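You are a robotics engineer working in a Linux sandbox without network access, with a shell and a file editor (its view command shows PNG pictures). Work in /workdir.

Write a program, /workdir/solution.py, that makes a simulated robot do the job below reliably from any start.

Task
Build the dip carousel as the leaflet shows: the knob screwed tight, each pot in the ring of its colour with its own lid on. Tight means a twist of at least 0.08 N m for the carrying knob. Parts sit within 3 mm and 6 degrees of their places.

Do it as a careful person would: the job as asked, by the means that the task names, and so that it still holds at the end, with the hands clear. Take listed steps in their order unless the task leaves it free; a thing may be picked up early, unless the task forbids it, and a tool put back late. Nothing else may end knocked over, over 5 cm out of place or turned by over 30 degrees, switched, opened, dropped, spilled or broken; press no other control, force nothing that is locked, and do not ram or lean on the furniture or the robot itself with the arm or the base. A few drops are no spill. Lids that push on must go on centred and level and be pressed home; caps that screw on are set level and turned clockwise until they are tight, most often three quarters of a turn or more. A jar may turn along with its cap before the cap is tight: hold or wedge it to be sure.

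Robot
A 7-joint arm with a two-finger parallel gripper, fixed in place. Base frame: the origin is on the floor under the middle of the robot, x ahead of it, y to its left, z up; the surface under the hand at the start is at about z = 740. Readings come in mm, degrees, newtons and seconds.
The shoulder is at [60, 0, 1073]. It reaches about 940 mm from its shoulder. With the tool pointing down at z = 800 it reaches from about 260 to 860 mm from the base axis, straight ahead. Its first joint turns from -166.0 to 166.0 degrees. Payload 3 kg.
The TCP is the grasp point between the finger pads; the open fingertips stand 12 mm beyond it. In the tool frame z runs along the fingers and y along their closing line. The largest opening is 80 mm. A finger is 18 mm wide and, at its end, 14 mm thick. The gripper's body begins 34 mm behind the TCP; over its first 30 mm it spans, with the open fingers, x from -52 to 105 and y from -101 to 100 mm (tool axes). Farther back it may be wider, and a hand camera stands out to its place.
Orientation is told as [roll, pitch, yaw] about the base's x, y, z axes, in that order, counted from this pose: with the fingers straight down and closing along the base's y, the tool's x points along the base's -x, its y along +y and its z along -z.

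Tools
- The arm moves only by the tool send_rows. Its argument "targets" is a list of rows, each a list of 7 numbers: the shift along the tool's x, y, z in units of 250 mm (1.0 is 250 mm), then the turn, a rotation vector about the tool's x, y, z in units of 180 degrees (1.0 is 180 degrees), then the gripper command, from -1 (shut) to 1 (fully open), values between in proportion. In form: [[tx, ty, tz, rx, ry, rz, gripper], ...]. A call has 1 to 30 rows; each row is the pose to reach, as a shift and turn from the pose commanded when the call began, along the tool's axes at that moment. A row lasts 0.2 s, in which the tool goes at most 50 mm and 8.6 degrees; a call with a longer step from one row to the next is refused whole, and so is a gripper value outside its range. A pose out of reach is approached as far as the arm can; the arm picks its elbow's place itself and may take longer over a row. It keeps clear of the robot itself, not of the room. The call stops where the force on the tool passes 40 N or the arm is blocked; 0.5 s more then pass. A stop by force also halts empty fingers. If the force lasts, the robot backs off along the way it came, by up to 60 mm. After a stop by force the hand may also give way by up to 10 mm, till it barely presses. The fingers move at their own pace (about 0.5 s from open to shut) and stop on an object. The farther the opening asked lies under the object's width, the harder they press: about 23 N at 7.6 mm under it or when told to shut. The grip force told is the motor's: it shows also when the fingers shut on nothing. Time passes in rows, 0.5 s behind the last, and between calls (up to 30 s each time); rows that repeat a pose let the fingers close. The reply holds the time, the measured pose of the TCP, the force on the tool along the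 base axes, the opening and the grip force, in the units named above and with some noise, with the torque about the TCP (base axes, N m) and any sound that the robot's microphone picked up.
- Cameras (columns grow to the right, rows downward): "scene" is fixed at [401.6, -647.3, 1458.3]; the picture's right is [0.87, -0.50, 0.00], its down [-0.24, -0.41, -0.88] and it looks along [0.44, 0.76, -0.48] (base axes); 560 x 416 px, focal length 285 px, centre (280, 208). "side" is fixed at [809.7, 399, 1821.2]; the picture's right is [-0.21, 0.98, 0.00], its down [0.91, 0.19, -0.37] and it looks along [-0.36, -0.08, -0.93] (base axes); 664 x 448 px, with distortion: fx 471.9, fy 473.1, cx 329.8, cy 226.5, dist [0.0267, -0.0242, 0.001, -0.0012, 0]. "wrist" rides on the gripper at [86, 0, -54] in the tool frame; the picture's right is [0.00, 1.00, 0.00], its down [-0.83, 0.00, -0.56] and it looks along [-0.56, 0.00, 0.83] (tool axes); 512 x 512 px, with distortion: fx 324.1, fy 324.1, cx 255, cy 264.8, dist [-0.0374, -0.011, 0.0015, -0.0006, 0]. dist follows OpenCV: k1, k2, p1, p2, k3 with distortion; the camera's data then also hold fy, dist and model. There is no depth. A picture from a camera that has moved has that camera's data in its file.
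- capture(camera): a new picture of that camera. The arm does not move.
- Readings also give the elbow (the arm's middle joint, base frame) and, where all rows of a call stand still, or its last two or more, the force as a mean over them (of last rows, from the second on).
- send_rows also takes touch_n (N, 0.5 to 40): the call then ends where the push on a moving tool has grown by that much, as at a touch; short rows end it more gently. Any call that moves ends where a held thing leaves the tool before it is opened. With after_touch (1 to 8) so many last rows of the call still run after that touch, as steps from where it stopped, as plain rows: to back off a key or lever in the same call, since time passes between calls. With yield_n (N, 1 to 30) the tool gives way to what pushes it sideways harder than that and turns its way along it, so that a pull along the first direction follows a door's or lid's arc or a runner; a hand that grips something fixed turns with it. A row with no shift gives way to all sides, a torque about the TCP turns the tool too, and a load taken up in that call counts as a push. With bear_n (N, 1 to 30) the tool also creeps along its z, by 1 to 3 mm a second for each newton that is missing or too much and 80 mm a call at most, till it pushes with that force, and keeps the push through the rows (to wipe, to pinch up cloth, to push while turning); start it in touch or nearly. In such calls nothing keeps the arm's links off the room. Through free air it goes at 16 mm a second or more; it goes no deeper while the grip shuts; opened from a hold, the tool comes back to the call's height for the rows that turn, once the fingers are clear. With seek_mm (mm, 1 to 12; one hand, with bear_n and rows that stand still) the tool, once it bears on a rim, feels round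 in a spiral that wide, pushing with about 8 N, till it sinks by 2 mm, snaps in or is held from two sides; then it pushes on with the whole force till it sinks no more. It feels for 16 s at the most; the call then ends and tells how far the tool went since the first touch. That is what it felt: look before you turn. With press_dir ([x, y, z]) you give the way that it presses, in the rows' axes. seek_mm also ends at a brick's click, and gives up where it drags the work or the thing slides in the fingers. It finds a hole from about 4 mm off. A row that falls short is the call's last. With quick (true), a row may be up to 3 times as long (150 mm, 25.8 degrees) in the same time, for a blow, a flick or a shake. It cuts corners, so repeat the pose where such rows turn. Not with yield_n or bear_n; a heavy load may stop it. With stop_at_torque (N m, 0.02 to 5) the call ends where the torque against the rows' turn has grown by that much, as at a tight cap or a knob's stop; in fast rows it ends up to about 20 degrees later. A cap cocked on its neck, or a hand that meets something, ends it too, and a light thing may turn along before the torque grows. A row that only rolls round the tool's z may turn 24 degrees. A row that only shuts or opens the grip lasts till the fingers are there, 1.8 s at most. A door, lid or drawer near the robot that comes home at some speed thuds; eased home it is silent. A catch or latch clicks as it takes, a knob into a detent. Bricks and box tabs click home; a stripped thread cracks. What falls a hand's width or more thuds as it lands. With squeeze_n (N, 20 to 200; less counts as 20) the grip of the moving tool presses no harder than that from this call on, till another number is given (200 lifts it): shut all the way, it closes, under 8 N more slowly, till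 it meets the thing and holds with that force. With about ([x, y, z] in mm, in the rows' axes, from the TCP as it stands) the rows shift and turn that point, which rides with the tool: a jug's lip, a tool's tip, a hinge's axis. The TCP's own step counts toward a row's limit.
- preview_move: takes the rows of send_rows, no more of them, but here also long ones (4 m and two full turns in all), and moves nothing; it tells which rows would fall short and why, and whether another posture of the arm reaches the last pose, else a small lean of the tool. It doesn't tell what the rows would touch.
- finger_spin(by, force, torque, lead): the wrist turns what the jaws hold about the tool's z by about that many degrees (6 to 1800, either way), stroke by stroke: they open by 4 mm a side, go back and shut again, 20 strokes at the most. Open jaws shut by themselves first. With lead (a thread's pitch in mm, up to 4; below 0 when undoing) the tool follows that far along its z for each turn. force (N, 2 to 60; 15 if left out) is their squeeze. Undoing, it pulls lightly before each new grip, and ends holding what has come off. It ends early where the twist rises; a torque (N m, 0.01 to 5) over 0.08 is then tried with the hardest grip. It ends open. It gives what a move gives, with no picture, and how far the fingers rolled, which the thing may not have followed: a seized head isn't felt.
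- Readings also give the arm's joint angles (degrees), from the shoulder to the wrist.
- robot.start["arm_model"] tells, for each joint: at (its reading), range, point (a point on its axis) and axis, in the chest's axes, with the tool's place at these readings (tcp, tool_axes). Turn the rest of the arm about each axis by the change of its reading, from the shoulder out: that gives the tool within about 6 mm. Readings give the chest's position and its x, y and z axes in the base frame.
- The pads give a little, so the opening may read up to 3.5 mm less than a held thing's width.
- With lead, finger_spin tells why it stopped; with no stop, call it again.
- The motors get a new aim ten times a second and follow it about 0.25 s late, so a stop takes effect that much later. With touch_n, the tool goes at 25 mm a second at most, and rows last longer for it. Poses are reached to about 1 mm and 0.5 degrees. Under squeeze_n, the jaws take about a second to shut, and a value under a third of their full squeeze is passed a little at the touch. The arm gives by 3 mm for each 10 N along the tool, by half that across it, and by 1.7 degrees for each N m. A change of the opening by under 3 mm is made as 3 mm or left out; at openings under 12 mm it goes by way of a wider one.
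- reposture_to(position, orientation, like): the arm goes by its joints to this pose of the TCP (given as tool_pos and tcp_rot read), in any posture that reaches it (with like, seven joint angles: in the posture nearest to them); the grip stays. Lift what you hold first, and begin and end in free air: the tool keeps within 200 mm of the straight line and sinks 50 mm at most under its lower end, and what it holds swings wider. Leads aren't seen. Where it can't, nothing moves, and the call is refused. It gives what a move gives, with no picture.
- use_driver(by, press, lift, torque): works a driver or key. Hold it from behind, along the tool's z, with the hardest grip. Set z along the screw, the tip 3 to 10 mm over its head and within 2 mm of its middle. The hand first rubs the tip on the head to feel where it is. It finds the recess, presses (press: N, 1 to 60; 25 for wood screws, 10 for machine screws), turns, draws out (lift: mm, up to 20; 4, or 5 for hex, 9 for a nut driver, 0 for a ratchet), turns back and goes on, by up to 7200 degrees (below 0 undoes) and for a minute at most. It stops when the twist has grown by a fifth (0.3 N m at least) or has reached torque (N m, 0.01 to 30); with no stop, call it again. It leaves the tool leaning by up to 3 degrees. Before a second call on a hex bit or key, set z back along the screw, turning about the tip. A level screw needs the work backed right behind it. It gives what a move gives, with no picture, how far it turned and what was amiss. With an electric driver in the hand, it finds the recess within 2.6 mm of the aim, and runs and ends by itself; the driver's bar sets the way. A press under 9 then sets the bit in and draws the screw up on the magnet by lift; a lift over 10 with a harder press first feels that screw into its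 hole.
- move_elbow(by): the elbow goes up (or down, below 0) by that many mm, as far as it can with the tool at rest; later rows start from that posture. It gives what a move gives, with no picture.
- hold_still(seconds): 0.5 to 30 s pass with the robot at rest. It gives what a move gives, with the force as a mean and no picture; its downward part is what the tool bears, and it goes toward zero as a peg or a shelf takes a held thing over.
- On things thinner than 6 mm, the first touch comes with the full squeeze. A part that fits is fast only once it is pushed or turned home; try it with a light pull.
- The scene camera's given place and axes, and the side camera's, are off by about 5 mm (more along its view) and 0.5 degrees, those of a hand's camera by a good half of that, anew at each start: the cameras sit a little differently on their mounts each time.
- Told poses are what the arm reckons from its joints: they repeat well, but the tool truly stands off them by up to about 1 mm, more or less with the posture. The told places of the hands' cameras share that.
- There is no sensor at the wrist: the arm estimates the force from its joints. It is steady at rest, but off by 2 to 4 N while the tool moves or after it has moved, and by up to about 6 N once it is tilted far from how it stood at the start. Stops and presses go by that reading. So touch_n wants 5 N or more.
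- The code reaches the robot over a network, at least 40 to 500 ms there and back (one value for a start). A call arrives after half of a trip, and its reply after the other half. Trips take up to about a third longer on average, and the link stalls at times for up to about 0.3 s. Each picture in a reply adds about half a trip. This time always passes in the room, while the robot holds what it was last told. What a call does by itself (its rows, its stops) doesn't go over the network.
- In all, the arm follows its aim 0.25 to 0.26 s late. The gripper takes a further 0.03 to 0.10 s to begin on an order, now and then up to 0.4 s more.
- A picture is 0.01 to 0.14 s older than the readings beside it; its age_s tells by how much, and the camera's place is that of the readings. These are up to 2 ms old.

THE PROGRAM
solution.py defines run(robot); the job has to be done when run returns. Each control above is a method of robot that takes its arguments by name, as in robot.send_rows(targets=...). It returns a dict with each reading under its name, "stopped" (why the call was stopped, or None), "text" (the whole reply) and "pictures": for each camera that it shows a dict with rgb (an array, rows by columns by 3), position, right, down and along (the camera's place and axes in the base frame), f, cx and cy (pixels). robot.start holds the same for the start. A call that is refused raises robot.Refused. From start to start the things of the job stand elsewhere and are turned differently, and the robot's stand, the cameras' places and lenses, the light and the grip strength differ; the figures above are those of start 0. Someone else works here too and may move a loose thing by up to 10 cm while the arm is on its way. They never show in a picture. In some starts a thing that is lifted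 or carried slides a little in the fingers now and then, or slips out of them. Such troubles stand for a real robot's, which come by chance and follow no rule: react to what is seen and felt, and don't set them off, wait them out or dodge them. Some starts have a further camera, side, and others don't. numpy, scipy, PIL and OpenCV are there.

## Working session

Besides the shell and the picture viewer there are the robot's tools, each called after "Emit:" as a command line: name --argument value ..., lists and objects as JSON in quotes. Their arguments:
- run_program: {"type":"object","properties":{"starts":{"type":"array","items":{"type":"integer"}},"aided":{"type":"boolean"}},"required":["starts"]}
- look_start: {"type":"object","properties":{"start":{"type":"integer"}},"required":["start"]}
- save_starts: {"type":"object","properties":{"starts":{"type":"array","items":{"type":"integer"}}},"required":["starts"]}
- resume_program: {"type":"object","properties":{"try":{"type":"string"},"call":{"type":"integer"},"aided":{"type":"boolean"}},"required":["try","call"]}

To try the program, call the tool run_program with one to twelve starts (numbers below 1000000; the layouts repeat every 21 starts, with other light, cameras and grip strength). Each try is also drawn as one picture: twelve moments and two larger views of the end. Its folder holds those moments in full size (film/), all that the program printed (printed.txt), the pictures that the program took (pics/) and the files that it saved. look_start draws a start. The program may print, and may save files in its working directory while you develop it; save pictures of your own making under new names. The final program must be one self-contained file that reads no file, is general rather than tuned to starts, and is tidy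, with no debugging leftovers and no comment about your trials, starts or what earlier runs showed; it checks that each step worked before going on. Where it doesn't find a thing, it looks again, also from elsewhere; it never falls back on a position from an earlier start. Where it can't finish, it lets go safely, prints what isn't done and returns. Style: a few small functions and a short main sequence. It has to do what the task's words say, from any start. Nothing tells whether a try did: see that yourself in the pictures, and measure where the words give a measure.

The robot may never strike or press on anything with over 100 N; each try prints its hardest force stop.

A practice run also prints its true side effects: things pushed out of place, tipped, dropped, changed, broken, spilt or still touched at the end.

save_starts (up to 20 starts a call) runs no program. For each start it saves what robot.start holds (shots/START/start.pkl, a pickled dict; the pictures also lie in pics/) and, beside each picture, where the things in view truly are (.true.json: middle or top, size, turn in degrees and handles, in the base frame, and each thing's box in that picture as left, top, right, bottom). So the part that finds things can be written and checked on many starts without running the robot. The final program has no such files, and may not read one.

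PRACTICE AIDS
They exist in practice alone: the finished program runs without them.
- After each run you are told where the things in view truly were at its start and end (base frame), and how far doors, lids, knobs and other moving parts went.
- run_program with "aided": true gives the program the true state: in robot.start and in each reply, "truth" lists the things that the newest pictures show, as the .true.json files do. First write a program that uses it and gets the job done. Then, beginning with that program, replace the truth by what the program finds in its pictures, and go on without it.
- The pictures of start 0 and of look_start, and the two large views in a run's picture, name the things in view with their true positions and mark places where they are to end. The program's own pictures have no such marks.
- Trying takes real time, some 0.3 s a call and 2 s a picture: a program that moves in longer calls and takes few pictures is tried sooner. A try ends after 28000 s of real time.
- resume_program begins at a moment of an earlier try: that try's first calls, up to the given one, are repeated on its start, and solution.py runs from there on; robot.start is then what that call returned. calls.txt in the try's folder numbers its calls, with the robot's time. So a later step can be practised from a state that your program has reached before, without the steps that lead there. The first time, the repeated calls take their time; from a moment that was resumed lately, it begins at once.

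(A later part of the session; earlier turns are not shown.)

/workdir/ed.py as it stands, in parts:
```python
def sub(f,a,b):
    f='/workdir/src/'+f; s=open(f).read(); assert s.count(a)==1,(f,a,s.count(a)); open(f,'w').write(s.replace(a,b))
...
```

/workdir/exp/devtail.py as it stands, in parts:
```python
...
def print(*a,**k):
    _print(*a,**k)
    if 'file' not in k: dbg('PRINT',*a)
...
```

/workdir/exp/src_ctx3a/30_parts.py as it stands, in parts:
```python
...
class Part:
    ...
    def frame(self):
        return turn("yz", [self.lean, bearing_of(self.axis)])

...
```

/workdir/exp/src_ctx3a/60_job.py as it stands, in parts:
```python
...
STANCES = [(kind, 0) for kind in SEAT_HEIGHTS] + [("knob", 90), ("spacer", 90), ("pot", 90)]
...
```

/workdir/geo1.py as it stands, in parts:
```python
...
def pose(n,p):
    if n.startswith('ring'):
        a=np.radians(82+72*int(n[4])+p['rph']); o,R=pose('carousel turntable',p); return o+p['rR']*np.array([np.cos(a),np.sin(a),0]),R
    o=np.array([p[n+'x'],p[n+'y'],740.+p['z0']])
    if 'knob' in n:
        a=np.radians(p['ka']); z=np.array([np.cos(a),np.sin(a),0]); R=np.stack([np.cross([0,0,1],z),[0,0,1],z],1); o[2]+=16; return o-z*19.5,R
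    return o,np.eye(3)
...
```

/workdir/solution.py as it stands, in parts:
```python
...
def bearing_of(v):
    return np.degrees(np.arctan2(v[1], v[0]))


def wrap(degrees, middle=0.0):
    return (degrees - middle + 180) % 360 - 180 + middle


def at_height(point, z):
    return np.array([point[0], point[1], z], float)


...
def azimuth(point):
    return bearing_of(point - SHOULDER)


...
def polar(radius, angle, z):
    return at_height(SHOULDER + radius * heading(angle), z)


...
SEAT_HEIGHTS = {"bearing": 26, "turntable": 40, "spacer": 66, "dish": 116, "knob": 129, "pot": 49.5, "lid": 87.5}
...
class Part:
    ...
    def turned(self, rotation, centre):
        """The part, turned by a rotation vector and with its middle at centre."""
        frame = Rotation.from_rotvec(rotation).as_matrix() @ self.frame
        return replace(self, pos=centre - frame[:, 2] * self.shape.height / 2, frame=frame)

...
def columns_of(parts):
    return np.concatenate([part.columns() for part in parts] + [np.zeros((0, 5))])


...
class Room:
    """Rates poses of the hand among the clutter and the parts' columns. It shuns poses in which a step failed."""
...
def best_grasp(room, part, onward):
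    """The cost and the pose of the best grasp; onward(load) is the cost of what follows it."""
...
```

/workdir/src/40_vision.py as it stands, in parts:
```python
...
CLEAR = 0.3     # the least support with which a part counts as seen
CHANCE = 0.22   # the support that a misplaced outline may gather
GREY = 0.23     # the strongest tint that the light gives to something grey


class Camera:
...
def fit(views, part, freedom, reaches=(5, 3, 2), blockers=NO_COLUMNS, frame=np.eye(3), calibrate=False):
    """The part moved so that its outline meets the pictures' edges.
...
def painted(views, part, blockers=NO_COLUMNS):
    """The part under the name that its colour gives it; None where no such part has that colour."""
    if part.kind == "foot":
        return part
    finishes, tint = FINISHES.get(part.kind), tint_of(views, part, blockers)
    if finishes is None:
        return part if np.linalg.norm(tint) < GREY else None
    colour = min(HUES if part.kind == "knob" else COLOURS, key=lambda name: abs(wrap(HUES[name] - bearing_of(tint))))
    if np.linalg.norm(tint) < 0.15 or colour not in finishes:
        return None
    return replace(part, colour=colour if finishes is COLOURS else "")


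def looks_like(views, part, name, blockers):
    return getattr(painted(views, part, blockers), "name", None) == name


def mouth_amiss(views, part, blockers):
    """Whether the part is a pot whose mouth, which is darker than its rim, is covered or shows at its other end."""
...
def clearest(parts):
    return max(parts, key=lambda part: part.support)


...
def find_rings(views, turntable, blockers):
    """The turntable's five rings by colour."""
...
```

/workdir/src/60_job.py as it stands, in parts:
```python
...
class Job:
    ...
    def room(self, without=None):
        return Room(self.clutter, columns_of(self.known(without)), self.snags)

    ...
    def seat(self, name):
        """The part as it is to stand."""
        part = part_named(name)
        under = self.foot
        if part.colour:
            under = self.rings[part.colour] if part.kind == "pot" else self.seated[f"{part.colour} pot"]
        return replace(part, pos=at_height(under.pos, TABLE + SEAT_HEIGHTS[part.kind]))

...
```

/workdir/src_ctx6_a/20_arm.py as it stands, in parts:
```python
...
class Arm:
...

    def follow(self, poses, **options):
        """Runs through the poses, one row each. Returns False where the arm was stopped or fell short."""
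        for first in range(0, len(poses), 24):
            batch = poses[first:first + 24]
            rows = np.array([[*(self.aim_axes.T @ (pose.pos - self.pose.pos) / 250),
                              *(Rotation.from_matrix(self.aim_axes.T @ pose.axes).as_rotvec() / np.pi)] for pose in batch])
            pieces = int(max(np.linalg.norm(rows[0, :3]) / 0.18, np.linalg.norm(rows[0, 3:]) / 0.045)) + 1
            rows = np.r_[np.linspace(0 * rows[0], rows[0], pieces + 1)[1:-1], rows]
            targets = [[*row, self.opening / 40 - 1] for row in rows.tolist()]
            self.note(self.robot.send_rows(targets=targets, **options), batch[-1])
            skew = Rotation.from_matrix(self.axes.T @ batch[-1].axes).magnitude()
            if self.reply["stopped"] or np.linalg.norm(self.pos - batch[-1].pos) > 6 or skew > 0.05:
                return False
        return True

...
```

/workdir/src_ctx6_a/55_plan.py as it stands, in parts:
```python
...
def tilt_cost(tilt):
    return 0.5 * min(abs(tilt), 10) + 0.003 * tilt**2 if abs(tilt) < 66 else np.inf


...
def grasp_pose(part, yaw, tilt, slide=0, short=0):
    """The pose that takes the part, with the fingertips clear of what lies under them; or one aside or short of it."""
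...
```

```bash
cd /workdir && sed -n 301,600p src/60_job.py; cat exp/devtail.py
```

```text
def pick(job, name, grasp):
    arm, old = job.arm, job.loose[name]
    dbg("pick", name, "yaw-az", wrap(grasp.yaw - azimuth(grasp.pos)), "tilt", grasp.tilt, "r", radius_of(grasp.pos))  #dbg
    arm.opening = opening_for(grasp.holding(old))
    job.travel(grasp.raised(HOVER))
    part = confirm(job, name)
    twist = wrap(bearing_of(part.axis) - bearing_of(old.axis)) if 8 < part.lean < 172 else 0
    grasp = Pose(part.centre + turn("z", twist) @ (grasp.pos - old.centre), grasp.yaw + twist, grasp.tilt)
    arm.move(grasp.raised(HOVER - 15))
    if arm.feel(grasp, 10, step=5):
        raise Setback(f"the hand met something on its way to the {name}")
    arm.jaws(0)
    dbg("grip", arm.width, arm.pos - grasp.pos, "q", arm.reply["joint angles"], grasp.posture()[3:])  #dbg
    job.load = centred(part.seen_from(arm.pos, arm.axes))
    if not job.holds():
        raise Setback(f"the jaws did not close on the {name}")
    away = at_height(part.centre - job.foot.pos, 0)
    tucked = SHAPES["turntable"].radius + part.shape.radius + 3 - np.linalg.norm(away)
    if tucked > 0 and "turntable" in job.seated and part.bottom < TABLE + 20:
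        grasp = replace(grasp, pos=grasp.pos + tucked * unit(away))
        dbg("PRINT tucked", tucked)  #dbg
        arm.move(grasp.raised(2))
    arm.move(grasp.raised(HOVER))


def let_go(job):
    """Opens the jaws and draws the hand up."""
    load, job.load = job.load, None
    job.lost[load.name] = load.carried(job.arm.pos, job.arm.axes).centre
    job.arm.jaws(max(opening_for(load), job.arm.width + SLACK))
    job.arm.rise(min(job.arm.pos[2] + HOVER, LOOKOUT))


def park(job):
    """Puts the held part on a free spot of the table."""
    pose, part = best_parking(job.room(), job.load, job.spots())
    if pose is None:
        raise Setback(f"there is no free spot for the {job.load.name}")
    job.travel(pose.raised(HOVER))
    job.arm.move(pose.raised(15))
    job.arm.feel(pose.raised(-4), 7, step=3)
    dbg("parked", part.centre, part.lean, pose.tilt, job.arm.pos - pose.pos)  #dbg
    rest = part.settled()
    if job.holds() and rest is not None and abs(rest.lean - part.lean) < 10:
        job.loose[part.name] = rest
    let_go(job)


def lower_into(job, seat, yaw):
    """Lowers the load through its seat's mouth; where it stands on the rim, it tries a little to the side."""
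    arm, mouth, end = job.arm, MOUTHS.get(seat.kind, ROD_TOP), release_height(seat, job.load)
    for ahead, aside in PROBES:
        place = seat.pos + ahead * heading(yaw) + aside * heading(yaw + 90)
        pose = seating_pose(job.load, at_height(place, mouth), yaw)
        arm.move(pose.raised(5))
        arm.feel(pose.raised(end - mouth - 4 * (end == seat.pos[2])), 8, step=3)
        depth = mouth - job.held().pos[2]
        dbg("down", seat.name, (ahead, aside), "yaw-az", wrap(pose.yaw - azimuth(pose.pos)), "tilt", pose.tilt, "above end", mouth - depth - end, arm.reply["contact_force"], "q", arm.reply["joint angles"], pose.posture()[3:], truth_of(seat.name))  #dbg
        if not job.holds():
            raise Setback(f"the {seat.name} slipped out")
        if depth > min((mouth - end) / 2 - 0.5, 6):
            return
    raise Setback(f"the {seat.name} does not go in")


def start_thread(job):
    """Turns the knob about its own axis, so that its thread takes."""
    start = job.arm.pose
    place = job.load.carried(start.pos, start.axes).pos
    job.arm.follow([seating_pose(job.load, place, start.yaw - angle) for angle in range(3, FIRST_TURN + 1, 3)])
    dbg("turned", job.arm.reply["stopped"], job.arm.reply["contact_force"], truth_of("knob"))  #dbg


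def place(job, name):
    seat = job.seat(name)
    cost, yaw = best_seating(job.room(), job.load, seat)
    if cost == np.inf:
        raise Setback(f"the {name} can't be seated as it is held")
    job.travel(seating_pose(job.load, at_height(seat.pos, MOUTHS.get(seat.kind, ROD_TOP) + 20), yaw))
    views = job.look()
    check_load(job, views)
    if track_foot(job, views, [job.held()], 5):
        raise Setback("the carousel has been moved")
    lower_into(job, seat, yaw)
    if name == "knob":
        start_thread(job)
    let_go(job)


def parking_grasp(job, part, seating_cost, limit):
    """The grasp with which to move the part on the table first, if that makes its way cheaper than the limit."""
    room = job.room(part.name)
    cost, grasp = best_grasp(room, part, lambda load: parking_tilts(load)[0][0])
    if grasp is None or limit == np.inf:
        return grasp
    parked = best_parking(room, grasp.holding(part), job.spots())[1]
    rest = parked and parked.settled()
    return grasp if rest and cost + best_grasp(room, rest, seating_cost)[0] < limit else None


def draw_near(job):
    """Takes the turntable by one of its rings and slides it towards the robot."""
    arm, room, part = job.arm, job.room("turntable"), job.loose["turntable"]
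    rings = find_rings(look_around(job, part.centre, BOTH_SIDES), part, room.columns).values()
    ring, *others = sorted(rings, key=lambda ring: radius_of(ring.pos))
    hub = part.columns()[1:2]
    grasp = best_grasp(replace(room, columns=np.r_[room.columns, columns_of(others), hub]), ring, lambda load: 0)[1]
    if grasp is None:
        return make_room(job, "turntable")
    shifts = [far * heading(azimuth(part.pos) + side) for far in range(30, 111, 10) for side in range(120, 241, 15)]
    shift = min(shifts, key=lambda shift: max(radius_of(part.pos + shift) - 830, 0)
                + max(room.spot_cost(part.pos + share * shift, part.shape.radius) for share in (0.5, 1)))
    dbg("draw", shift, wrap(grasp.yaw - azimuth(grasp.pos)), grasp.tilt, ring.support)  #dbg
    opening = arm.opening = opening_for(grasp.holding(ring))
    job.travel(grasp.raised(HOVER))
    grasp = replace(grasp, pos=grasp.pos + confirm(job, "turntable").pos - part.pos)
    if not arm.feel(grasp, 10, step=5):
        arm.jaws(0)
        arm.feel(replace(grasp, pos=grasp.pos + shift), 20)
        dbg("drawn", arm.width, arm.reply["stopped"], arm.reply["contact_force"], truth_of("turntable"))  #dbg
        job.loose["turntable"] = replace(part, pos=part.pos + (arm.pos - grasp.pos) * [1, 1, 0])
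        arm.jaws(opening)
    arm.rise(arm.pos[2] + HOVER)


def make_room(job, name):
    """Moves away a loose part that lies close to the named one."""
    part = job.loose[name]
    for other in sorted(job.loose.values(), key=lambda other: np.linalg.norm(other.centre - part.centre))[1:]:
        if np.linalg.norm(other.centre - part.centre) < other.shape.radius + part.shape.radius + 45:
            grasp = parking_grasp(job, other, None, np.inf)
            if grasp is not None:
                pick(job, other.name, grasp)
                return park(job)
    job.lost[name] = job.loose.pop(name).centre
    raise Setback(f"there is no room to take the {name}")


def bring(job, name):
    """Carries the part to its seat or, where it lies too awkwardly for that, to a better place on the table."""
    def seating_cost(load):
        return best_seating(room, load, job.seat(name))[0]

    part, room = job.loose[name], job.room(name)
    cost, grasp = best_grasp(room, part, seating_cost)
    detour = parking_grasp(job, part, seating_cost, cost - 25) if cost > 45 else None
    dbg("costs", name, cost, detour is not None)  #dbg
    if detour is not None:
        pick(job, name, detour)
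        park(job)
    elif grasp is not None:
        pick(job, name, grasp)
        place(job, name)
    elif name == "turntable":
        draw_near(job)
    else:
        make_room(job, name)


def at_knob(job):
    """Brings the open jaws round the knob on the rod. Returns their pose."""
    knob = job.seated["knob"]
    grasp = grasp_pose(knob, azimuth(knob.pos) + 45, 0)
    job.arm.opening = opening_for(grasp.holding(knob))
    job.travel(grasp.raised(HOVER))
    if job.arm.feel(grasp, 10):
        raise Setback("the hand met something on its way to the knob")
    return grasp


def spin_knob(job):
    """Runs the knob down its thread. Returns whether it came to a stop."""
    arm, grasp = job.arm, at_knob(job)
    lowest = TIGHT_KNOB + SHAPES["knob"].stances[0] - 1
    for _ in range(6):
        arm.note(job.robot.finger_spin(by=540, force=25, torque=0.2, lead=PITCH))
        dbg("spin", arm.reply["stopped"], arm.pos, arm.pose.yaw, arm.pose.tilt, arm.width, truth_of("knob"))  #dbg
        if arm.reply["stopped"]:
            return True
        arm.move(replace(grasp.at(max(arm.pos[2], lowest)), yaw=arm.pose.yaw))
    return False


def screw_knob(job):
    """Screws the knob down and twists it tight. One that sticks before it is down is backed off instead."""
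    arm = job.arm
    stopped = spin_knob(job)
    if not sits(job, "knob"):
        raise Setback("the knob has come off the rod")
    grasp = at_knob(job)
    try:
        if job.seated["knob"].pos[2] < TIGHT_KNOB + 1.5:
            arm.jaws(0)
            arm.follow([replace(grasp, yaw=grasp.yaw - angle) for angle in range(2, 61, 2)], stop_at_torque=0.3)
            dbg("tighten", arm.reply["stopped"], arm.pose.yaw - grasp.yaw, arm.reply["ft_torque"], truth_of("knob"))  #dbg
            job.tight = "torque" in (arm.reply["stopped"] or "")
        elif stopped:
            arm.note(job.robot.finger_spin(by=-360, force=25, lead=-PITCH))
    finally:
        arm.jaws(opening_for(grasp.holding(job.seated["knob"])))
    arm.rise(arm.pos[2] + HOVER)


def free_hand(job):
    """After a setback: parks a part that is still held, and looks whether the carousel is as it was."""
    if job.holds():
        park(job)
        look_at_carousel(job)
    elif job.load is not None:
        let_go(job)


def pot_gone(job, part):
    """Whether the part is a lid that lies clear of its pot, and the pictures no longer show that pot in its ring."""
    return (part.kind == "lid" and np.linalg.norm(part.centre - job.seat(part.name).centre) > 30
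            and not sits(job, f"{part.colour} pot"))


def advance(job, name, again):
    """Takes the next step that brings the part towards its place."""
    if name in job.loose:
        if not (again and pot_gone(job, job.loose[name])):
            bring(job, name)
    elif name in job.seated:
        screw_knob(job)
    elif not sits(job, name):
        find(job, name)


def build(job):
    """Works on the first part that is not in its place, anew after each setback. Returns whether all are."""
    steps = Counter()
    while job.undone():
        name = job.undone()[0]
        steps[name] += 1
        if steps[name] > 20:
            return False
        if steps[name] == 1:
            job.snags = []
        try:
            if job.load is None:
                advance(job, name, steps[name] > 4)
            else:
                free_hand(job)
        except job.mishaps as why:
            print(why)
            job.snags.append(job.arm.pose)
            dbg_scene(job, name)  #dbg
    return True


def review(job):
    """Looks whether the lids, and so the pots, are still in their places. Returns whether all are."""
    views = look_at_carousel(job)
    return all([sits(job, f"{colour} lid", views) for colour in COLOURS])


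def retire(job):
    """Leaves the hand empty and clear of everything."""
    for _ in range(3):
        with suppress(*job.mishaps):
            free_hand(job)
            return job.arm.rise(LOOKOUT)


def run(robot):
    job = Job(robot)
    try:
        get_bearings(job)
        for _ in range(3):
            if not build(job) or review(job):
                break
    except job.mishaps as why:
        print(why)
    retire(job)
    print(f"Not done: {', '.join(job.undone())}." if job.undone() else "The carousel is built.")


# ---- dev only
import pickle, traceback, time as _time
NAMES={'marble carousel foot':'foot','bearing ring':'bearing','carousel turntable':'turntable','spacer tube':'spacer','garnish dish':'dish','carrying knob':'knob'}
for _c in COLOURS: NAMES[_c+' dip pot']=_c+' pot'; NAMES[_c+' pot lid']=_c+' lid'
_S={'T':{}, 'shots':[], 'n':0, 't':0}
def _fmt(a):
    if isinstance(a,(float,np.floating)): return f'{a:.2f}'
    if isinstance(a,np.ndarray) and a.ndim==0: return f'{float(a):.2f}'
    if isinstance(a,(list,tuple,np.ndarray)): return '['+' '.join(_fmt(x) for x in a)+']'
    return str(a)[:400]
def dbg(*a):
    with open('log.txt','a') as f: print(f"#{_S['n']} p{len(_S['shots'])} t{_S['t']:.0f}",' '.join(_fmt(x) for x in a),file=f)
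_print=print
def print(*a,**k):
    _print(*a,**k)
    if 'file' not in k: dbg('PRINT',*a)
def truth_of(n):
    t=_S['T'].get(n); return '' if t is None else f"T{[int(x) for x in t['centre']]} y{t['yaw']:.0f} t{t['tilt']}"
def truth_gap(p):
    t=_S['T'].get(p.name); return '' if t is None else p.centre-t['centre']
def dbg_load(job,still,moved):
    o=job.load; a=job.arm; l=moved.seen_from(a.pos,a.axes); t=_S['T'].get(o.name)
    dbg('   load',o.name,'still',still.support,'moved',moved.support,l.centre-o.centre,np.degrees(np.arctan2(l.axis[0],-l.axis[2])-np.arctan2(o.axis[0],-o.axis[2])),*(['TRUE',(np.array(t['centre'])-a.pos)@a.axes-o.centre,t['tilt']] if t else []))
    _S['shots'][-1].update(load=(o.kind,o.colour,o.pos.copy(),o.frame.copy()))
def dbg_scene(job,name):
    import sys
    if not isinstance(sys.exc_info()[1],Setback): dbg('PRINT EXC',traceback.format_exc()[-400:])
    dbg('   state',job.arm.pos,job.arm.width,job.arm.reply['joint angles'],truth_of(name))
class _Rec:
    def __init__(s,r): s.r=r; s.start=r.start; s.Refused=r.Refused; s.last=r.start; s.keep(r.start)
    def keep(s,rep):
        for t in rep.get('truth') or []: _S['T'][NAMES.get(t['name'],t['name'])]=t
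        if 'tool_pos' in rep: s.last=rep; _S['t']=rep['time']
    def __getattr__(s,n):
        f=getattr(s.r,n)
        def g(**k):
            rep=f(**k); _S['n']+=1; s.keep(rep)
            if n=='capture':
                d=dict(rep['pictures'][k['camera']]); d['rgb']=cv2.imencode('.png',d['rgb'])[1]
                d.update(p=np.array(s.last['tool_pos']),R=turn('xyz',s.last['tcp_rot'])@TOOL_DOWN,width=s.last['width'],truth=rep.get('truth'),n=_S['n']); _S['shots'].append(d)
            elif rep.get('stopped') and 'as much as was asked' not in rep['stopped']: dbg('STOP',n,rep['stopped'],rep.get('tool_pos'),rep.get('width'))
            for l in rep['text'].split('\n'):
                if 'sound' in l or 'heard' in l: dbg('SOUND',l)
            return rep
        return g
_run=run
def run(robot):
    try: _run(_Rec(robot))
    except Exception: print(traceback.format_exc()[-700:])
    pickle.dump(_S['shots'],open('shots.pkl','wb'))
    dbg('cpu',_time.process_time())
def dbg_found(job,name,found):
    for p in sorted(found,key=lambda p:-p.evidence)[:4]: dbg('   found',name,p.centre,'lean',p.lean,'sup',p.support,'ev',p.evidence,stranger(job,p),truth_of(name))
```

```bash
cd /workdir && cp -r src src_ctx7_a && awk 'length>120 {print FILENAME": "FNR": "length": "$0}' solution.py; python - <<'E'
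import ast,re,collections
src=open('solution.py').read()
t=ast.parse(src)
defs=set()
for n in ast.walk(t):
    if isinstance(n,(ast.FunctionDef,ast.ClassDef)): defs.add(n.name)
    if isinstance(n,ast.alias): defs.add((n.asname or n.name).split('.')[0])
for n in t.body:
    if isinstance(n,ast.Assign):
        for x in ast.walk(n.targets[0]):
            if isinstance(x,ast.Name): defs.add(x.id)
for d in sorted(defs):
    c=len(re.findall(r'\b'+d+r'\b',src))
    if c<2: print('unused',d)
# unused locals
for f in ast.walk(t):
    if isinstance(f,ast.FunctionDef):
        st=collections.Counter(); ld=collections.Counter()
        for x in ast.walk(f):
            if isinstance(x,ast.Name): (st if isinstance(x.ctx,ast.Store) else ld)[x.id]+=1
        for a in f.args.args: st[a.arg]+=1
        for k in st:
            if not ld[k] and k not in('_','self'): print('local',f.name,k)
E
grep -n 'dbg\|truth' solution.py; cat ed.py
```

```text
solution.py: 173: 123:                               *(Rotation.from_matrix(self.aim_axes.T @ pose.axes).as_rotvec() / np.pi)] for pose in batch])
solution.py: 529: 122:         offsets = steps[3:-3][best] + 0.25 * np.clip((left - right) / np.minimum(left - 2 * middle + right, -1e-6), -1, 1)
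solution.py: 770: 122:     flipped = [part.turned(np.pi * part.frame[:, 0], part.centre) for part in found if mouth_amiss(views, part, blockers)]
solution.py: 782: 125:     angles = [wrap(bearing_of((ring.pos - turntable.pos) @ turntable.frame) - 72 * i, angle) for i, ring in enumerate(found)]
solution.py: 1062: 126:             cost = 300 if rest is None else abs(part.lean - rest.lean) + rest.lean * ((rest.kind, rest.stance) not in STANCES)
solution.py: 1068: 121:     """The pose that puts the load on one of the spots so that it is easy to take again, and the part as it then lies."""
solution.py: 1077: 121:                 cost += min(60, *(room.cost(grasp_pose(part, bearing_of(part.axis), steep), part) for steep in (35, 45)))
solution.py: 1182: 122:         rough = fit(views, rough, (10, 10, 0, 0, 0, 0), (5, 3, 2, 2, 2) if tries else (12, 8, 5, 3, 2, 2), calibrate=True)
solution.py: 1328: 126:         rings = find_rings(views, turntable, columns_of([p for p in (*expected, *job.seated.values()) if p is not turntable]))
solution.py: 1358: 127:     part = clearest(fit(views, replace(seat, pos=at_height(seat.pos, z)), (2, 2, 3, 5, 5, 0), blockers=above) for z in heights)
def sub(f,a,b):
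    f='/workdir/src/'+f; s=open(f).read(); assert s.count(a)==1,(f,a,s.count(a)); open(f,'w').write(s.replace(a,b))
def between(f,a,b,new):
    f='/workdir/src/'+f; s=open(f).read(); i=s.index(a); j=s.index(b,i) if b else len(s); open(f,'w').write(s[:i]+new+s[j:])
```

```bash
cd /workdir && python - <<'E'
from ed import *
sub('20_arm.py','''            rows = np.array([[*(self.aim_axes.T @ (pose.pos - self.pose.pos) / 250),
                              *(Rotation.from_matrix(self.aim_axes.T @ pose.axes).as_rotvec() / np.pi)] for pose in batch])
''','''            rows = np.array([self.row_to(pose) for pose in batch])
''')
sub('20_arm.py','''    def follow(self, poses, **options):
''','''    def row_to(self, pose):
        """The shift and the turn from the commanded pose to that one, in the units of a row."""
        rotation = Rotation.from_matrix(self.aim_axes.T @ pose.axes).as_rotvec()
        return np.r_[self.aim_axes.T @ (pose.pos - self.pose.pos) / 250, rotation / np.pi]

    def follow(self, poses, **options):
''')
sub('40_vision.py','''        offsets = steps[3:-3][best] + 0.25 * np.clip((left - right) / np.minimum(left - 2 * middle + right, -1e-6), -1, 1)
''','''        curvature = np.minimum(left - 2 * middle + right, -1e-6)
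        offsets = steps[3:-3][best] + 0.25 * np.clip((left - right) / curvature, -1, 1)
''')
sub('40_vision.py','''    flipped = [part.turned(np.pi * part.frame[:, 0], part.centre) for part in found if mouth_amiss(views, part, blockers)]
''','''    flipped = [part.turned(np.pi * part.frame[:, 0], part.centre) for part in found
               if mouth_amiss(views, part, blockers)]
''')
sub('40_vision.py','''    angles = [wrap(bearing_of((ring.pos - turntable.pos) @ turntable.frame) - 72 * i, angle) for i, ring in enumerate(found)]
''','''    angles = [wrap(bearing_of((ring.pos - turntable.pos) @ turntable.frame) - 72 * i, angle)
              for i, ring in enumerate(found)]
''')
sub('40_vision.py','''np.linalg.norm(tint) < 0.15 or colour''','''np.linalg.norm(tint) < PALE or colour''')
sub('40_vision.py','''GREY = 0.23     # the strongest tint that the light gives to something grey
''','''GREY = 0.23     # the strongest tint that the light gives to something grey
PALE = 0.14     # the weakest tint of something coloured
''')
sub('55_plan.py','''            cost = 300 if rest is None else abs(part.lean - rest.lean) + rest.lean * ((rest.kind, rest.stance) not in STANCES)
            options.append((cost + tilt_cost(tilt), tilt))
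''','''            cost = 300
            if rest is not None:
                cost = abs(part.lean - rest.lean) + rest.lean * ((rest.kind, rest.stance) not in STANCES)
            options.append((cost + tilt_cost(tilt), tilt))
''')
sub('55_plan.py','''    """The pose that puts the load on one of the spots so that it is easy to take again, and the part as it then lies."""''','''    """The pose that puts the load on one of the spots where it is easy to take again, and the part as it then lies."""''')
sub('55_plan.py','''                cost += min(60, *(room.cost(grasp_pose(part, bearing_of(part.axis), steep), part) for steep in (35, 45)))
''','''                regrasps = (grasp_pose(part, bearing_of(part.axis), steep) for steep in (35, 45))
                cost += min(60, *(room.cost(regrasp, part) for regrasp in regrasps))
''')
sub('60_job.py','''        rough = fit(views, rough, (10, 10, 0, 0, 0, 0), (5, 3, 2, 2, 2) if tries else (12, 8, 5, 3, 2, 2), calibrate=True)
''','''        reaches = (5, 3, 2, 2, 2) if tries else (12, 8, 5, 3, 2, 2)
        rough = fit(views, rough, (10, 10, 0, 0, 0, 0), reaches, calibrate=True)
''')
sub('60_job.py','''        rings = find_rings(views, turntable, columns_of([p for p in (*expected, *job.seated.values()) if p is not turntable]))
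''','''        others = [part for part in (*expected, *job.seated.values()) if part is not turntable]
        rings = find_rings(views, turntable, columns_of(others))
''')
sub('60_job.py','''    part = clearest(fit(views, replace(seat, pos=at_height(seat.pos, z)), (2, 2, 3, 5, 5, 0), blockers=above) for z in heights)
''','''    guesses = [replace(seat, pos=at_height(seat.pos, z)) for z in heights]
    part = clearest(fit(views, guess, (2, 2, 3, 5, 5, 0), blockers=above) for guess in guesses)
''')
sub('60_job.py','''    if part.support < CLEAR or (part.colour and not looks_like(views, part, name, blockers)) \\
            or mouth_amiss(views, part, blockers):
''','''    miscoloured = part.colour and not looks_like(views, part, name, blockers)
    if part.support < CLEAR or miscoloured or mouth_amiss(views, part, blockers):
''')
E
./build.sh final; awk 'length>120 {print FILENAME": "FNR": "length": "$0}' solution.py; python -c "import solution"; cp solution.py final_v1.py
```

```text
1651 solution.py
```

Emit:
run_program --starts '[210,211,212,213,214,215]' --aided false

```text
start 210: the program ran to its end; ended at 634 s after 300 calls; force stops 0; side effects: none; picture: runs/028_start210/film.png
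truly, at the start (base frame, mm): bearing ring middle [461.0, 718.0, 747.0], turned 106.0 degrees; carousel turntable middle [638.0, 666.0, 753.0], turned 82.0 degrees; spacer tube middle [627.0, 437.0, 765.0], turned 101.0 degrees; garnish dish middle [437.0, 562.0, 747.0], turned 57.0 degrees; red dip pot middle [782.0, -21.0, 762.0], turned 76.0 degrees; red pot lid middle [480.0, 118.0, 755.0], turned 78.0 degrees; yellow dip pot middle [522.0, -61.0, 762.0], turned 58.0 degrees; yellow pot lid middle [647.0, 49.0, 755.0], turned 150.0 degrees; green dip pot middle [595.0, 154.0, 762.0], turned 167.0 degrees; green pot lid middle [391.0, 113.0, 755.0], turned 72.0 degrees; blue dip pot middle [413.0, -37.0, 762.0], turned 48.0 degrees; blue pot lid middle [512.0, 439.0, 755.0], turned -18.0 degrees; purple dip pot middle [595.0, -133.0, 762.0], turned 91.0 degrees; purple pot lid middle [604.0, -39.0, 755.0], turned -94.0 degrees; carrying knob middle [423.0, 337.0, 756.0], turned 152.0 degrees; marble carousel foot middle [600.0, 290.0, 806.0], turned -90.0 degrees
truly, at the end (base frame, mm): bearing ring middle [526.0, 764.0, 747.0], turned 108.0 degrees; carousel turntable middle [637.0, 666.0, 753.0], turned -103.0 degrees; spacer tube middle [627.0, 437.0, 765.0], turned 101.0 degrees; garnish dish middle [437.0, 562.0, 747.0], turned 57.0 degrees; red dip pot middle [782.0, -21.0, 762.0], turned 76.0 degrees; red pot lid middle [480.0, 118.0, 755.0], turned 78.0 degrees; yellow dip pot middle [522.0, -61.0, 762.0], turned 58.0 degrees; yellow pot lid middle [647.0, 49.0, 755.0], turned 150.0 degrees; green dip pot middle [595.0, 154.0, 762.0], turned 167.0 degrees; green pot lid middle [391.0, 113.0, 755.0], turned 72.0 degrees; blue dip pot middle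 [413.0, -37.0, 762.0], turned 48.0 degrees; blue pot lid middle [512.0, 439.0, 755.0], turned -18.0 degrees; purple dip pot middle [595.0, -133.0, 762.0], turned 91.0 degrees; purple pot lid middle [604.0, -39.0, 755.0], turned -94.0 degrees; carrying knob middle [423.0, 337.0, 756.0], turned 152.0 degrees
the jaws did not close on the bearing
Not done: bearing, turntable, spacer, dish, knob, red pot, yellow pot, green pot, blue pot, purple pot, red lid, yellow lid, green lid, blue lid, purple lid.

start 211: the program ran to its end; ended at 1165 s after 425 calls; force stops 0; side effects: none; picture: runs/028_start211/film.png
truly, at the start (base frame, mm): bearing ring middle [411.0, 555.0, 747.0], turned 94.0 degrees; carousel turntable middle [602.0, 700.0, 753.0], turned -170.0 degrees; spacer tube middle [450.0, 323.0, 765.0], turned -60.0 degrees; garnish dish middle [415.0, 705.0, 747.0], turned -97.0 degrees; red dip pot middle [661.0, -46.0, 762.0], turned -156.0 degrees; red pot lid middle [490.0, 259.0, 755.0], turned 82.0 degrees; yellow dip pot middle [707.0, 68.0, 762.0], turned -126.0 degrees; yellow pot lid middle [447.0, 442.0, 755.0], turned -171.0 degrees; green dip pot middle [690.0, 261.0, 762.0], turned -71.0 degrees; green pot lid middle [393.0, 230.0, 755.0], turned 56.0 degrees; blue dip pot middle [569.0, 136.0, 762.0], turned -178.0 degrees; blue pot lid middle [457.0, 109.0, 755.0], turned 74.0 degrees; purple dip pot middle [699.0, 153.0, 762.0], turned 21.0 degrees; purple pot lid middle [470.0, 15.0, 755.0], turned 35.0 degrees; carrying knob middle [628.0, 195.0, 756.0], turned 175.0 degrees; marble carousel foot middle [600.0, 390.0, 806.0], turned -90.0 degrees
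truly, at the end (base frame, mm): bearing ring middle [599.0, 390.0, 773.0], turned 74.0 degrees; carousel turntable middle [600.0, 390.0, 793.0], turned 65.0 degrees; spacer tube middle [600.0, 391.0, 831.0], turned -62.0 degrees; garnish dish middle [600.0, 391.0, 863.0], turned -123.0 degrees; red dip pot middle [663.0, 360.0, 812.0], turned 174.0 degrees; red pot lid middle [663.0, 360.0, 842.0], turned 12.0 degrees; yellow dip pot middle [648.0, 440.0, 812.0], turned -97.0 degrees; yellow pot lid middle [648.0, 439.0, 842.0], turned -100.0 degrees; green dip pot middle [567.0, 451.0, 812.0], turned -60.0 degrees; green pot lid middle [567.0, 451.0, 842.0], turned 66.0 degrees; blue dip pot middle [532.0, 377.0, 812.0], turned -17.0 degrees; blue pot lid middle [532.0, 376.0, 842.0], turned 174.0 degrees; purple dip pot middle [591.0, 320.0, 812.0], turned 51.0 degrees; purple pot lid middle [591.0, 320.0, 842.0], turned 105.0 degrees; carrying knob middle [600.0, 390.0, 881.0], turned -35.0 degrees; marble carousel foot middle [600.0, 390.0, 806.0], turned -91.0 degrees
the dish is not where it was
The carousel is built.

start 212: the program ran to its end; ended at 1093 s after 364 calls; force stops 0; side effects: none; picture: runs/028_start212/film.png
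truly, at the start (base frame, mm): bearing ring middle [398.0, 140.0, 747.0], turned -50.0 degrees; carousel turntable middle [134.0, 642.0, 753.0], turned 34.0 degrees; spacer tube middle [156.0, 337.0, 765.0], turned -54.0 degrees; garnish dish middle [319.0, 532.0, 747.0], turned -79.0 degrees; red dip pot middle [708.0, 116.0, 762.0], turned 100.0 degrees; red pot lid middle [343.0, 223.0, 755.0], turned 15.0 degrees; yellow dip pot middle [742.0, 336.0, 762.0], turned -108.0 degrees; yellow pot lid middle [221.0, 271.0, 755.0], turned -81.0 degrees; green dip pot middle [531.0, 339.0, 762.0], turned -39.0 degrees; green pot lid middle [557.0, 117.0, 755.0], turned 111.0 degrees; blue dip pot middle [481.0, 283.0, 762.0], turned 137.0 degrees; blue pot lid middle [621.0, 197.0, 755.0], turned -26.0 degrees; purple dip pot middle [819.0, 269.0, 762.0], turned 116.0 degrees; purple pot lid middle [474.0, 35.0, 755.0], turned 165.0 degrees; carrying knob middle [345.0, 105.0, 756.0], turned 122.0 degrees; marble carousel foot middle [396.0, 382.0, 806.0], turned -45.0 degrees
truly, at the end (base frame, mm): bearing ring middle [396.0, 381.0, 773.0], turned -10.0 degrees; carousel turntable middle [396.0, 382.0, 793.0], turned -6.0 degrees; spacer tube middle [396.0, 382.0, 831.0], turned -54.0 degrees; garnish dish middle [396.0, 382.0, 863.0], turned 40.0 degrees; red dip pot middle [388.0, 313.0, 812.0], turned -101.0 degrees; red pot lid middle [388.0, 314.0, 842.0], turned -114.0 degrees; yellow dip pot middle [461.0, 354.0, 812.0], turned -58.0 degrees; yellow pot lid middle [460.0, 354.0, 842.0], turned -161.0 degrees; green dip pot middle [442.0, 434.0, 812.0], turned 30.0 degrees; green pot lid middle [442.0, 433.0, 842.0], turned 130.0 degrees; blue dip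 pot middle [360.0, 442.0, 812.0], turned -23.0 degrees; blue pot lid middle [360.0, 442.0, 842.0], turned 4.0 degrees; purple dip pot middle [328.0, 366.0, 812.0], turned 66.0 degrees; purple pot lid middle [329.0, 366.0, 842.0], turned -85.0 degrees; carrying knob middle [396.0, 382.0, 881.0], turned -40.0 degrees; marble carousel foot middle [396.0, 382.0, 806.0], turned -45.0 degrees
The carousel is built.

start 213: the program ran to its end; ended at 1138 s after 410 calls; force stops 0; side effects: none; picture: runs/028_start213/film.png
truly, at the start (base frame, mm): bearing ring middle [437.0, 440.0, 747.0], turned -70.0 degrees; carousel turntable middle [652.0, 546.0, 753.0], turned -47.0 degrees; spacer tube middle [457.0, 736.0, 765.0], turned -105.0 degrees; garnish dish middle [410.0, 562.0, 747.0], turned 59.0 degrees; red dip pot middle [713.0, -31.0, 762.0], turned 23.0 degrees; red pot lid middle [605.0, -104.0, 755.0], turned 130.0 degrees; yellow dip pot middle [839.0, -48.0, 762.0], turned -69.0 degrees; yellow pot lid middle [485.0, 271.0, 755.0], turned -36.0 degrees; green dip pot middle [727.0, 162.0, 762.0], turned -112.0 degrees; green pot lid middle [507.0, 164.0, 755.0], turned -123.0 degrees; blue dip pot middle [627.0, 142.0, 762.0], turned -177.0 degrees; blue pot lid middle [439.0, 63.0, 755.0], turned 44.0 degrees; purple dip pot middle [759.0, 73.0, 762.0], turned 57.0 degrees; purple pot lid middle [614.0, 18.0, 755.0], turned 17.0 degrees; carrying knob middle [495.0, 354.0, 756.0], turned -38.0 degrees; wheel knob middle [585.0, -170.0, 751.0], turned -90.0 degrees
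truly, at the end (base frame, mm): bearing ring middle [650.0, 291.0, 773.0], turned -50.0 degrees; carousel turntable middle [650.0, 291.0, 793.0], turned -27.0 degrees; spacer tube middle [650.0, 290.0, 831.0], turned -136.0 degrees; garnish dish middle [650.0, 290.0, 863.0], turned 28.0 degrees; red dip pot middle [617.0, 229.0, 812.0], turned -168.0 degrees; red pot lid middle [617.0, 228.0, 842.0], turned -160.0 degrees; yellow dip pot middle [698.0, 241.0, 812.0], turned -119.0 degrees; yellow pot lid middle [698.0, 241.0, 842.0], turned -96.0 degrees; green dip pot middle [712.0, 321.0, 812.0], turned 158.0 degrees; green pot lid middle [712.0, 321.0, 842.0], turned -134.0 degrees; blue dip pot middle [639.0, 360.0, 812.0], turned -107.0 degrees; blue pot lid middle [639.0, 359.0, 842.0], turned 73.0 degrees; purple dip pot middle [581.0, 301.0, 812.0], turned 6.0 degrees; purple pot lid middle [582.0, 301.0, 842.0], turned 107.0 degrees; carrying knob middle [650.0, 290.0, 881.0], turned -40.0 degrees; marble carousel foot middle [650.0, 290.0, 806.0], turned -90.0 degrees
the jaws did not close on the blue lid
The carousel is built.

start 214: the program ran to its end; ended at 1102 s after 416 calls; force stops 0; side effects: none; picture: runs/028_start214/film.png
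truly, at the start (base frame, mm): bearing ring middle [393.0, 528.0, 747.0], turned 173.0 degrees; carousel turntable middle [590.0, 625.0, 753.0], turned -50.0 degrees; spacer tube middle [376.0, 444.0, 765.0], turned -125.0 degrees; garnish dish middle [390.0, 667.0, 747.0], turned -87.0 degrees; red dip pot middle [426.0, 157.0, 762.0], turned 77.0 degrees; red pot lid middle [841.0, 54.0, 755.0], turned 57.0 degrees; yellow dip pot middle [608.0, 138.0, 762.0], turned -100.0 degrees; yellow pot lid middle [448.0, 410.0, 755.0], turned 92.0 degrees; green dip pot middle [707.0, 228.0, 762.0], turned -70.0 degrees; green pot lid middle [423.0, 292.0, 755.0], turned 78.0 degrees; blue dip pot middle [523.0, 243.0, 762.0], turned 44.0 degrees; blue pot lid middle [714.0, 135.0, 755.0], turned 111.0 degrees; purple dip pot middle [561.0, -9.0, 762.0], turned 63.0 degrees; purple pot lid middle [534.0, 116.0, 755.0], turned -91.0 degrees; carrying knob middle [385.0, 374.0, 756.0], turned 74.0 degrees; marble carousel foot middle [600.0, 390.0, 806.0], turned -90.0 degrees
truly, at the end (base frame, mm): bearing ring middle [600.0, 390.0, 773.0], turned 152.0 degrees; carousel turntable middle [600.0, 390.0, 793.0], turned -60.0 degrees; spacer tube middle [600.0, 390.0, 831.0], turned -146.0 degrees; garnish dish middle [600.0, 390.0, 863.0], turned -116.0 degrees; red dip pot middle [540.0, 355.0, 812.0], turned 9.0 degrees; red pot lid middle [540.0, 355.0, 842.0], turned 18.0 degrees; yellow dip pot middle [615.0, 321.0, 812.0], turned -80.0 degrees; yellow pot lid middle [615.0, 322.0, 842.0], turned 32.0 degrees; green dip pot middle [670.0, 384.0, 812.0], turned -40.0 degrees; green pot lid middle [670.0, 384.0, 842.0], turned 28.0 degrees; blue dip pot middle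 [628.0, 454.0, 812.0], turned 73.0 degrees; blue pot lid middle [628.0, 453.0, 842.0], turned 141.0 degrees; purple dip pot middle [547.0, 436.0, 812.0], turned -46.0 degrees; purple pot lid middle [547.0, 435.0, 842.0], turned -45.0 degrees; carrying knob middle [600.0, 390.0, 881.0], turned 160.0 degrees; marble carousel foot middle [600.0, 390.0, 806.0], turned -91.0 degrees
the arm did not get to its pose (stopped in row 4: the held thing left the tool; the commanded pose is now the measured one)
The carousel is built.

start 215: the program ran to its end; ended at 1016 s after 356 calls; force stops 0; side effects: none; picture: runs/028_start215/film.png
truly, at the start (base frame, mm): bearing ring middle [543.0, 436.0, 747.0], turned 91.0 degrees; carousel turntable middle [729.0, 492.0, 753.0], turned 149.0 degrees; spacer tube middle [628.0, 281.0, 765.0], turned -10.0 degrees; garnish dish middle [532.0, 641.0, 747.0], turned -173.0 degrees; red dip pot middle [777.0, -37.0, 762.0], turned -120.0 degrees; red pot lid middle [884.0, 6.0, 755.0], turned -128.0 degrees; yellow dip pot middle [786.0, 92.0, 762.0], turned -42.0 degrees; yellow pot lid middle [528.0, 356.0, 755.0], turned 16.0 degrees; green dip pot middle [638.0, -148.0, 762.0], turned -163.0 degrees; green pot lid middle [608.0, 170.0, 755.0], turned -122.0 degrees; blue dip pot middle [780.0, -131.0, 762.0], turned 47.0 degrees; blue pot lid middle [548.0, 53.0, 755.0], turned 54.0 degrees; purple dip pot middle [568.0, -66.0, 762.0], turned -150.0 degrees; purple pot lid middle [672.0, -37.0, 755.0], turned -19.0 degrees; carrying knob middle [640.0, 92.0, 756.0], turned 16.0 degrees; marble carousel foot middle [750.0, 240.0, 806.0], turned -90.0 degrees
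truly, at the end (base frame, mm): bearing ring middle [750.0, 239.0, 773.0], turned 70.0 degrees; carousel turntable middle [750.0, 240.0, 793.0], turned 159.0 degrees; spacer tube middle [750.0, 240.0, 831.0], turned 61.0 degrees; garnish dish middle [750.0, 240.0, 863.0], turned 157.0 degrees; red dip pot middle [775.0, 305.0, 812.0], turned -57.0 degrees; red pot lid middle [775.0, 306.0, 842.0], turned 132.0 degrees; yellow dip pot middle [697.0, 283.0, 812.0], turned -11.0 degrees; yellow pot lid middle [697.0, 283.0, 842.0], turned 47.0 degrees; green dip pot middle [691.0, 202.0, 812.0], turned -163.0 degrees; green pot lid middle [690.0, 202.0, 842.0], turned -101.0 degrees; blue dip pot middle [768.0, 173.0, 812.0], turned -35.0 degrees; blue pot lid middle [767.0, 173.0, 842.0], turned -33.0 degrees; purple dip pot middle [820.0, 236.0, 812.0], turned 111.0 degrees; purple pot lid middle [819.0, 236.0, 842.0], turned -50.0 degrees; carrying knob middle [750.0, 240.0, 881.0], turned -77.0 degrees; marble carousel foot middle [750.0, 240.0, 806.0], turned -91.0 degrees
The carousel is built.
```

```bash
cd /workdir && cat runs/028_start210/printed.txt; wc -l runs/028_start210/calls.txt; cut -c1-200 runs/028_start210/calls.txt | sed -n '45,130p'; ls runs/028_start210 runs/028_start210/pics | head -30
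```

```text
the jaws did not close on the bearing
Not done: bearing, turntable, spacer, dish, knob, red pot, yellow pot, green pot, blue pot, purple pot, red lid, yellow lid, green lid, blue lid, purple lid.
300 runs/028_start210/calls.txt
45 76.1 s send_rows
46 76.3 s capture
47 79.1 s send_rows
48 79.3 s capture
49 82.2 s send_rows
50 82.4 s capture
51 106.1 s send_rows
52 107.5 s send_rows
53 107.8 s capture
54 109.2 s send_rows
55 111.6 s send_rows
56 113.1 s send_rows
57 114.7 s send_rows
58 116.1 s send_rows
59 121.8 s send_rows
60 124.2 s send_rows
61 124.3 s capture
62 130.2 s send_rows
63 132.4 s send_rows
64 132.6 s capture
65 134.8 s send_rows
66 140.1 s send_rows
67 140.3 s capture
68 141.7 s send_rows
69 144.1 s reposture_to
70 147.6 s send_rows
71 147.8 s capture
72 150.2 s send_rows
73 150.4 s capture
74 152.8 s send_rows
75 153.1 s capture
76 155.5 s send_rows
77 155.7 s capture
78 158.1 s send_rows
79 158.3 s capture
80 160.7 s send_rows
81 160.9 s capture
82 163.4 s send_rows
83 163.6 s capture
84 166.0 s send_rows
85 166.2 s capture
86 168.2 s send_rows
87 168.5 s capture
88 171.7 s send_rows
89 171.9 s capture
90 175.1 s send_rows
91 175.3 s capture
92 178.7 s send_rows
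93 178.9 s capture
94 181.9 s send_rows
95 182.2 s capture
96 185.0 s send_rows
97 185.2 s capture
98 188.0 s send_rows
99 188.2 s capture
100 191.1 s send_rows
101 191.3 s capture
102 194.1 s send_rows
103 194.3 s capture
104 214.8 s send_rows
105 215.7 s send_rows
106 215.9 s capture
107 220.5 s send_rows
108 220.8 s capture
109 225.8 s send_rows
110 226.0 s capture
111 230.9 s send_rows
112 231.1 s capture
113 249.5 s send_rows
114 249.7 s capture
115 251.9 s send_rows
116 254.4 s send_rows
117 256.5 s send_rows
118 258.5 s send_rows
119 260.3 s send_rows
120 261.6 s send_rows
121 263.8 s send_rows
122 265.3 s send_rows
123 266.6 s send_rows
124 274.3 s send_rows
125 274.5 s capture
126 276.5 s send_rows
127 279.2 s send_rows
128 280.5 s send_rows
129 281.9 s send_rows
130 283.6 s send_rows
runs/028_start210:
calls.txt
film
film.png
pics
printed.txt
solution.py

runs/028_start210/pics:
000_scene.json
000_scene.png
000_side.json
000_side.png
000_wrist.json
000_wrist.png
002_wrist.json
002_wrist.png
005_wrist.json
005_wrist.png
007_wrist.json
007_wrist.png
010_wrist.json
010_wrist.png
012_wrist.json
012_wrist.png
016_wrist.json
016_wrist.png
020_wrist.json
020_wrist.png
022_wrist.json
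```

View /workdir/runs/028_start210/film.png

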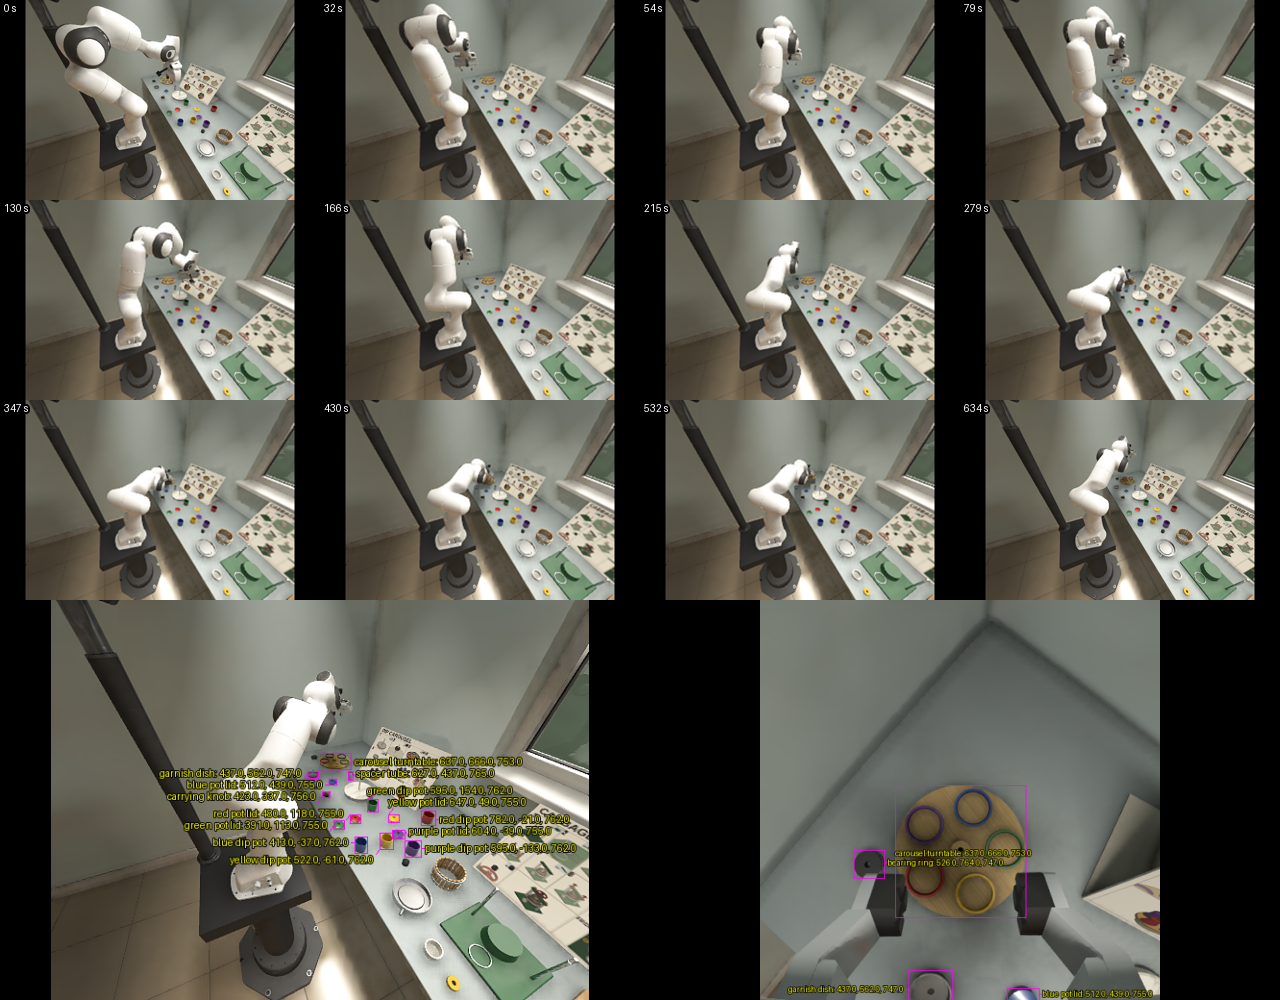

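```bash
cd /workdir && cat > t50.py <<'E'
import numpy as np, solution as S
from solution import *
class NoClutter:
    def clearance(s,p): return np.full(len(p),200.)
def P(kind,x,y,colour=''): return Part(kind,np.array([x,y,740.]),colour=colour)
foot=P('foot',600,290)
others=[foot,P('spacer',627,437),P('dish',437,562),P('lid',512,439,'blue')]
tt=P('turntable',638,666)
b=P('bearing',526,764)
for name,cols in (('with',others+[tt]),('without',others)):
    room=Room(NoClutter(),columns_of(cols),[])
    c,g=best_grasp(room,b,lambda l:0)
    print(name,c,g and (wrap(g.yaw-azimuth(g.pos)),g.tilt,g.pos))
room=Room(NoClutter(),columns_of([foot]),[])
for kind in SEAT_HEIGHTS:
    out=[]
    for r in range(850,990,10):
        p=Part(kind,polar(r,60,740))
        c,g=best_grasp(room,p,lambda l:0)
        out.append(f'{r}:{c:.0f}/{g.tilt}' if g else f'{r}:-')
    print(kind,*out)
E
python t50.py
```

```text
with inf None
without inf None
bearing 850:8/-25 860:9/-30 870:11/-30 880:16/45 890:- 900:- 910:- 920:- 930:- 940:- 950:- 960:- 970:- 980:-
turntable 850:7/-25 860:8/-30 870:11/-30 880:14/40 890:38/50 900:- 910:- 920:- 930:- 940:- 950:- 960:- 970:- 980:-
spacer 850:7/-25 860:8/-30 870:9/-35 880:11/-35 890:18/50 900:60/55 910:- 920:- 930:- 940:- 950:- 960:- 970:- 980:-
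dish 850:8/-25 860:9/-30 870:11/-30 880:16/45 890:- 900:- 910:- 920:- 930:- 940:- 950:- 960:- 970:- 980:-
knob 850:7/-25 860:8/-30 870:10/-35 880:12/-35 890:38/50 900:- 910:- 920:- 930:- 940:- 950:- 960:- 970:- 980:-
pot 850:7/-25 860:8/-30 870:9/-35 880:11/-35 890:18/50 900:145/55 910:- 920:- 930:- 940:- 950:- 960:- 970:- 980:-
lid 850:7/-25 860:8/-30 870:10/-35 880:12/-35 890:38/50 900:- 910:- 920:- 930:- 940:- 950:- 960:- 970:- 980:-
```

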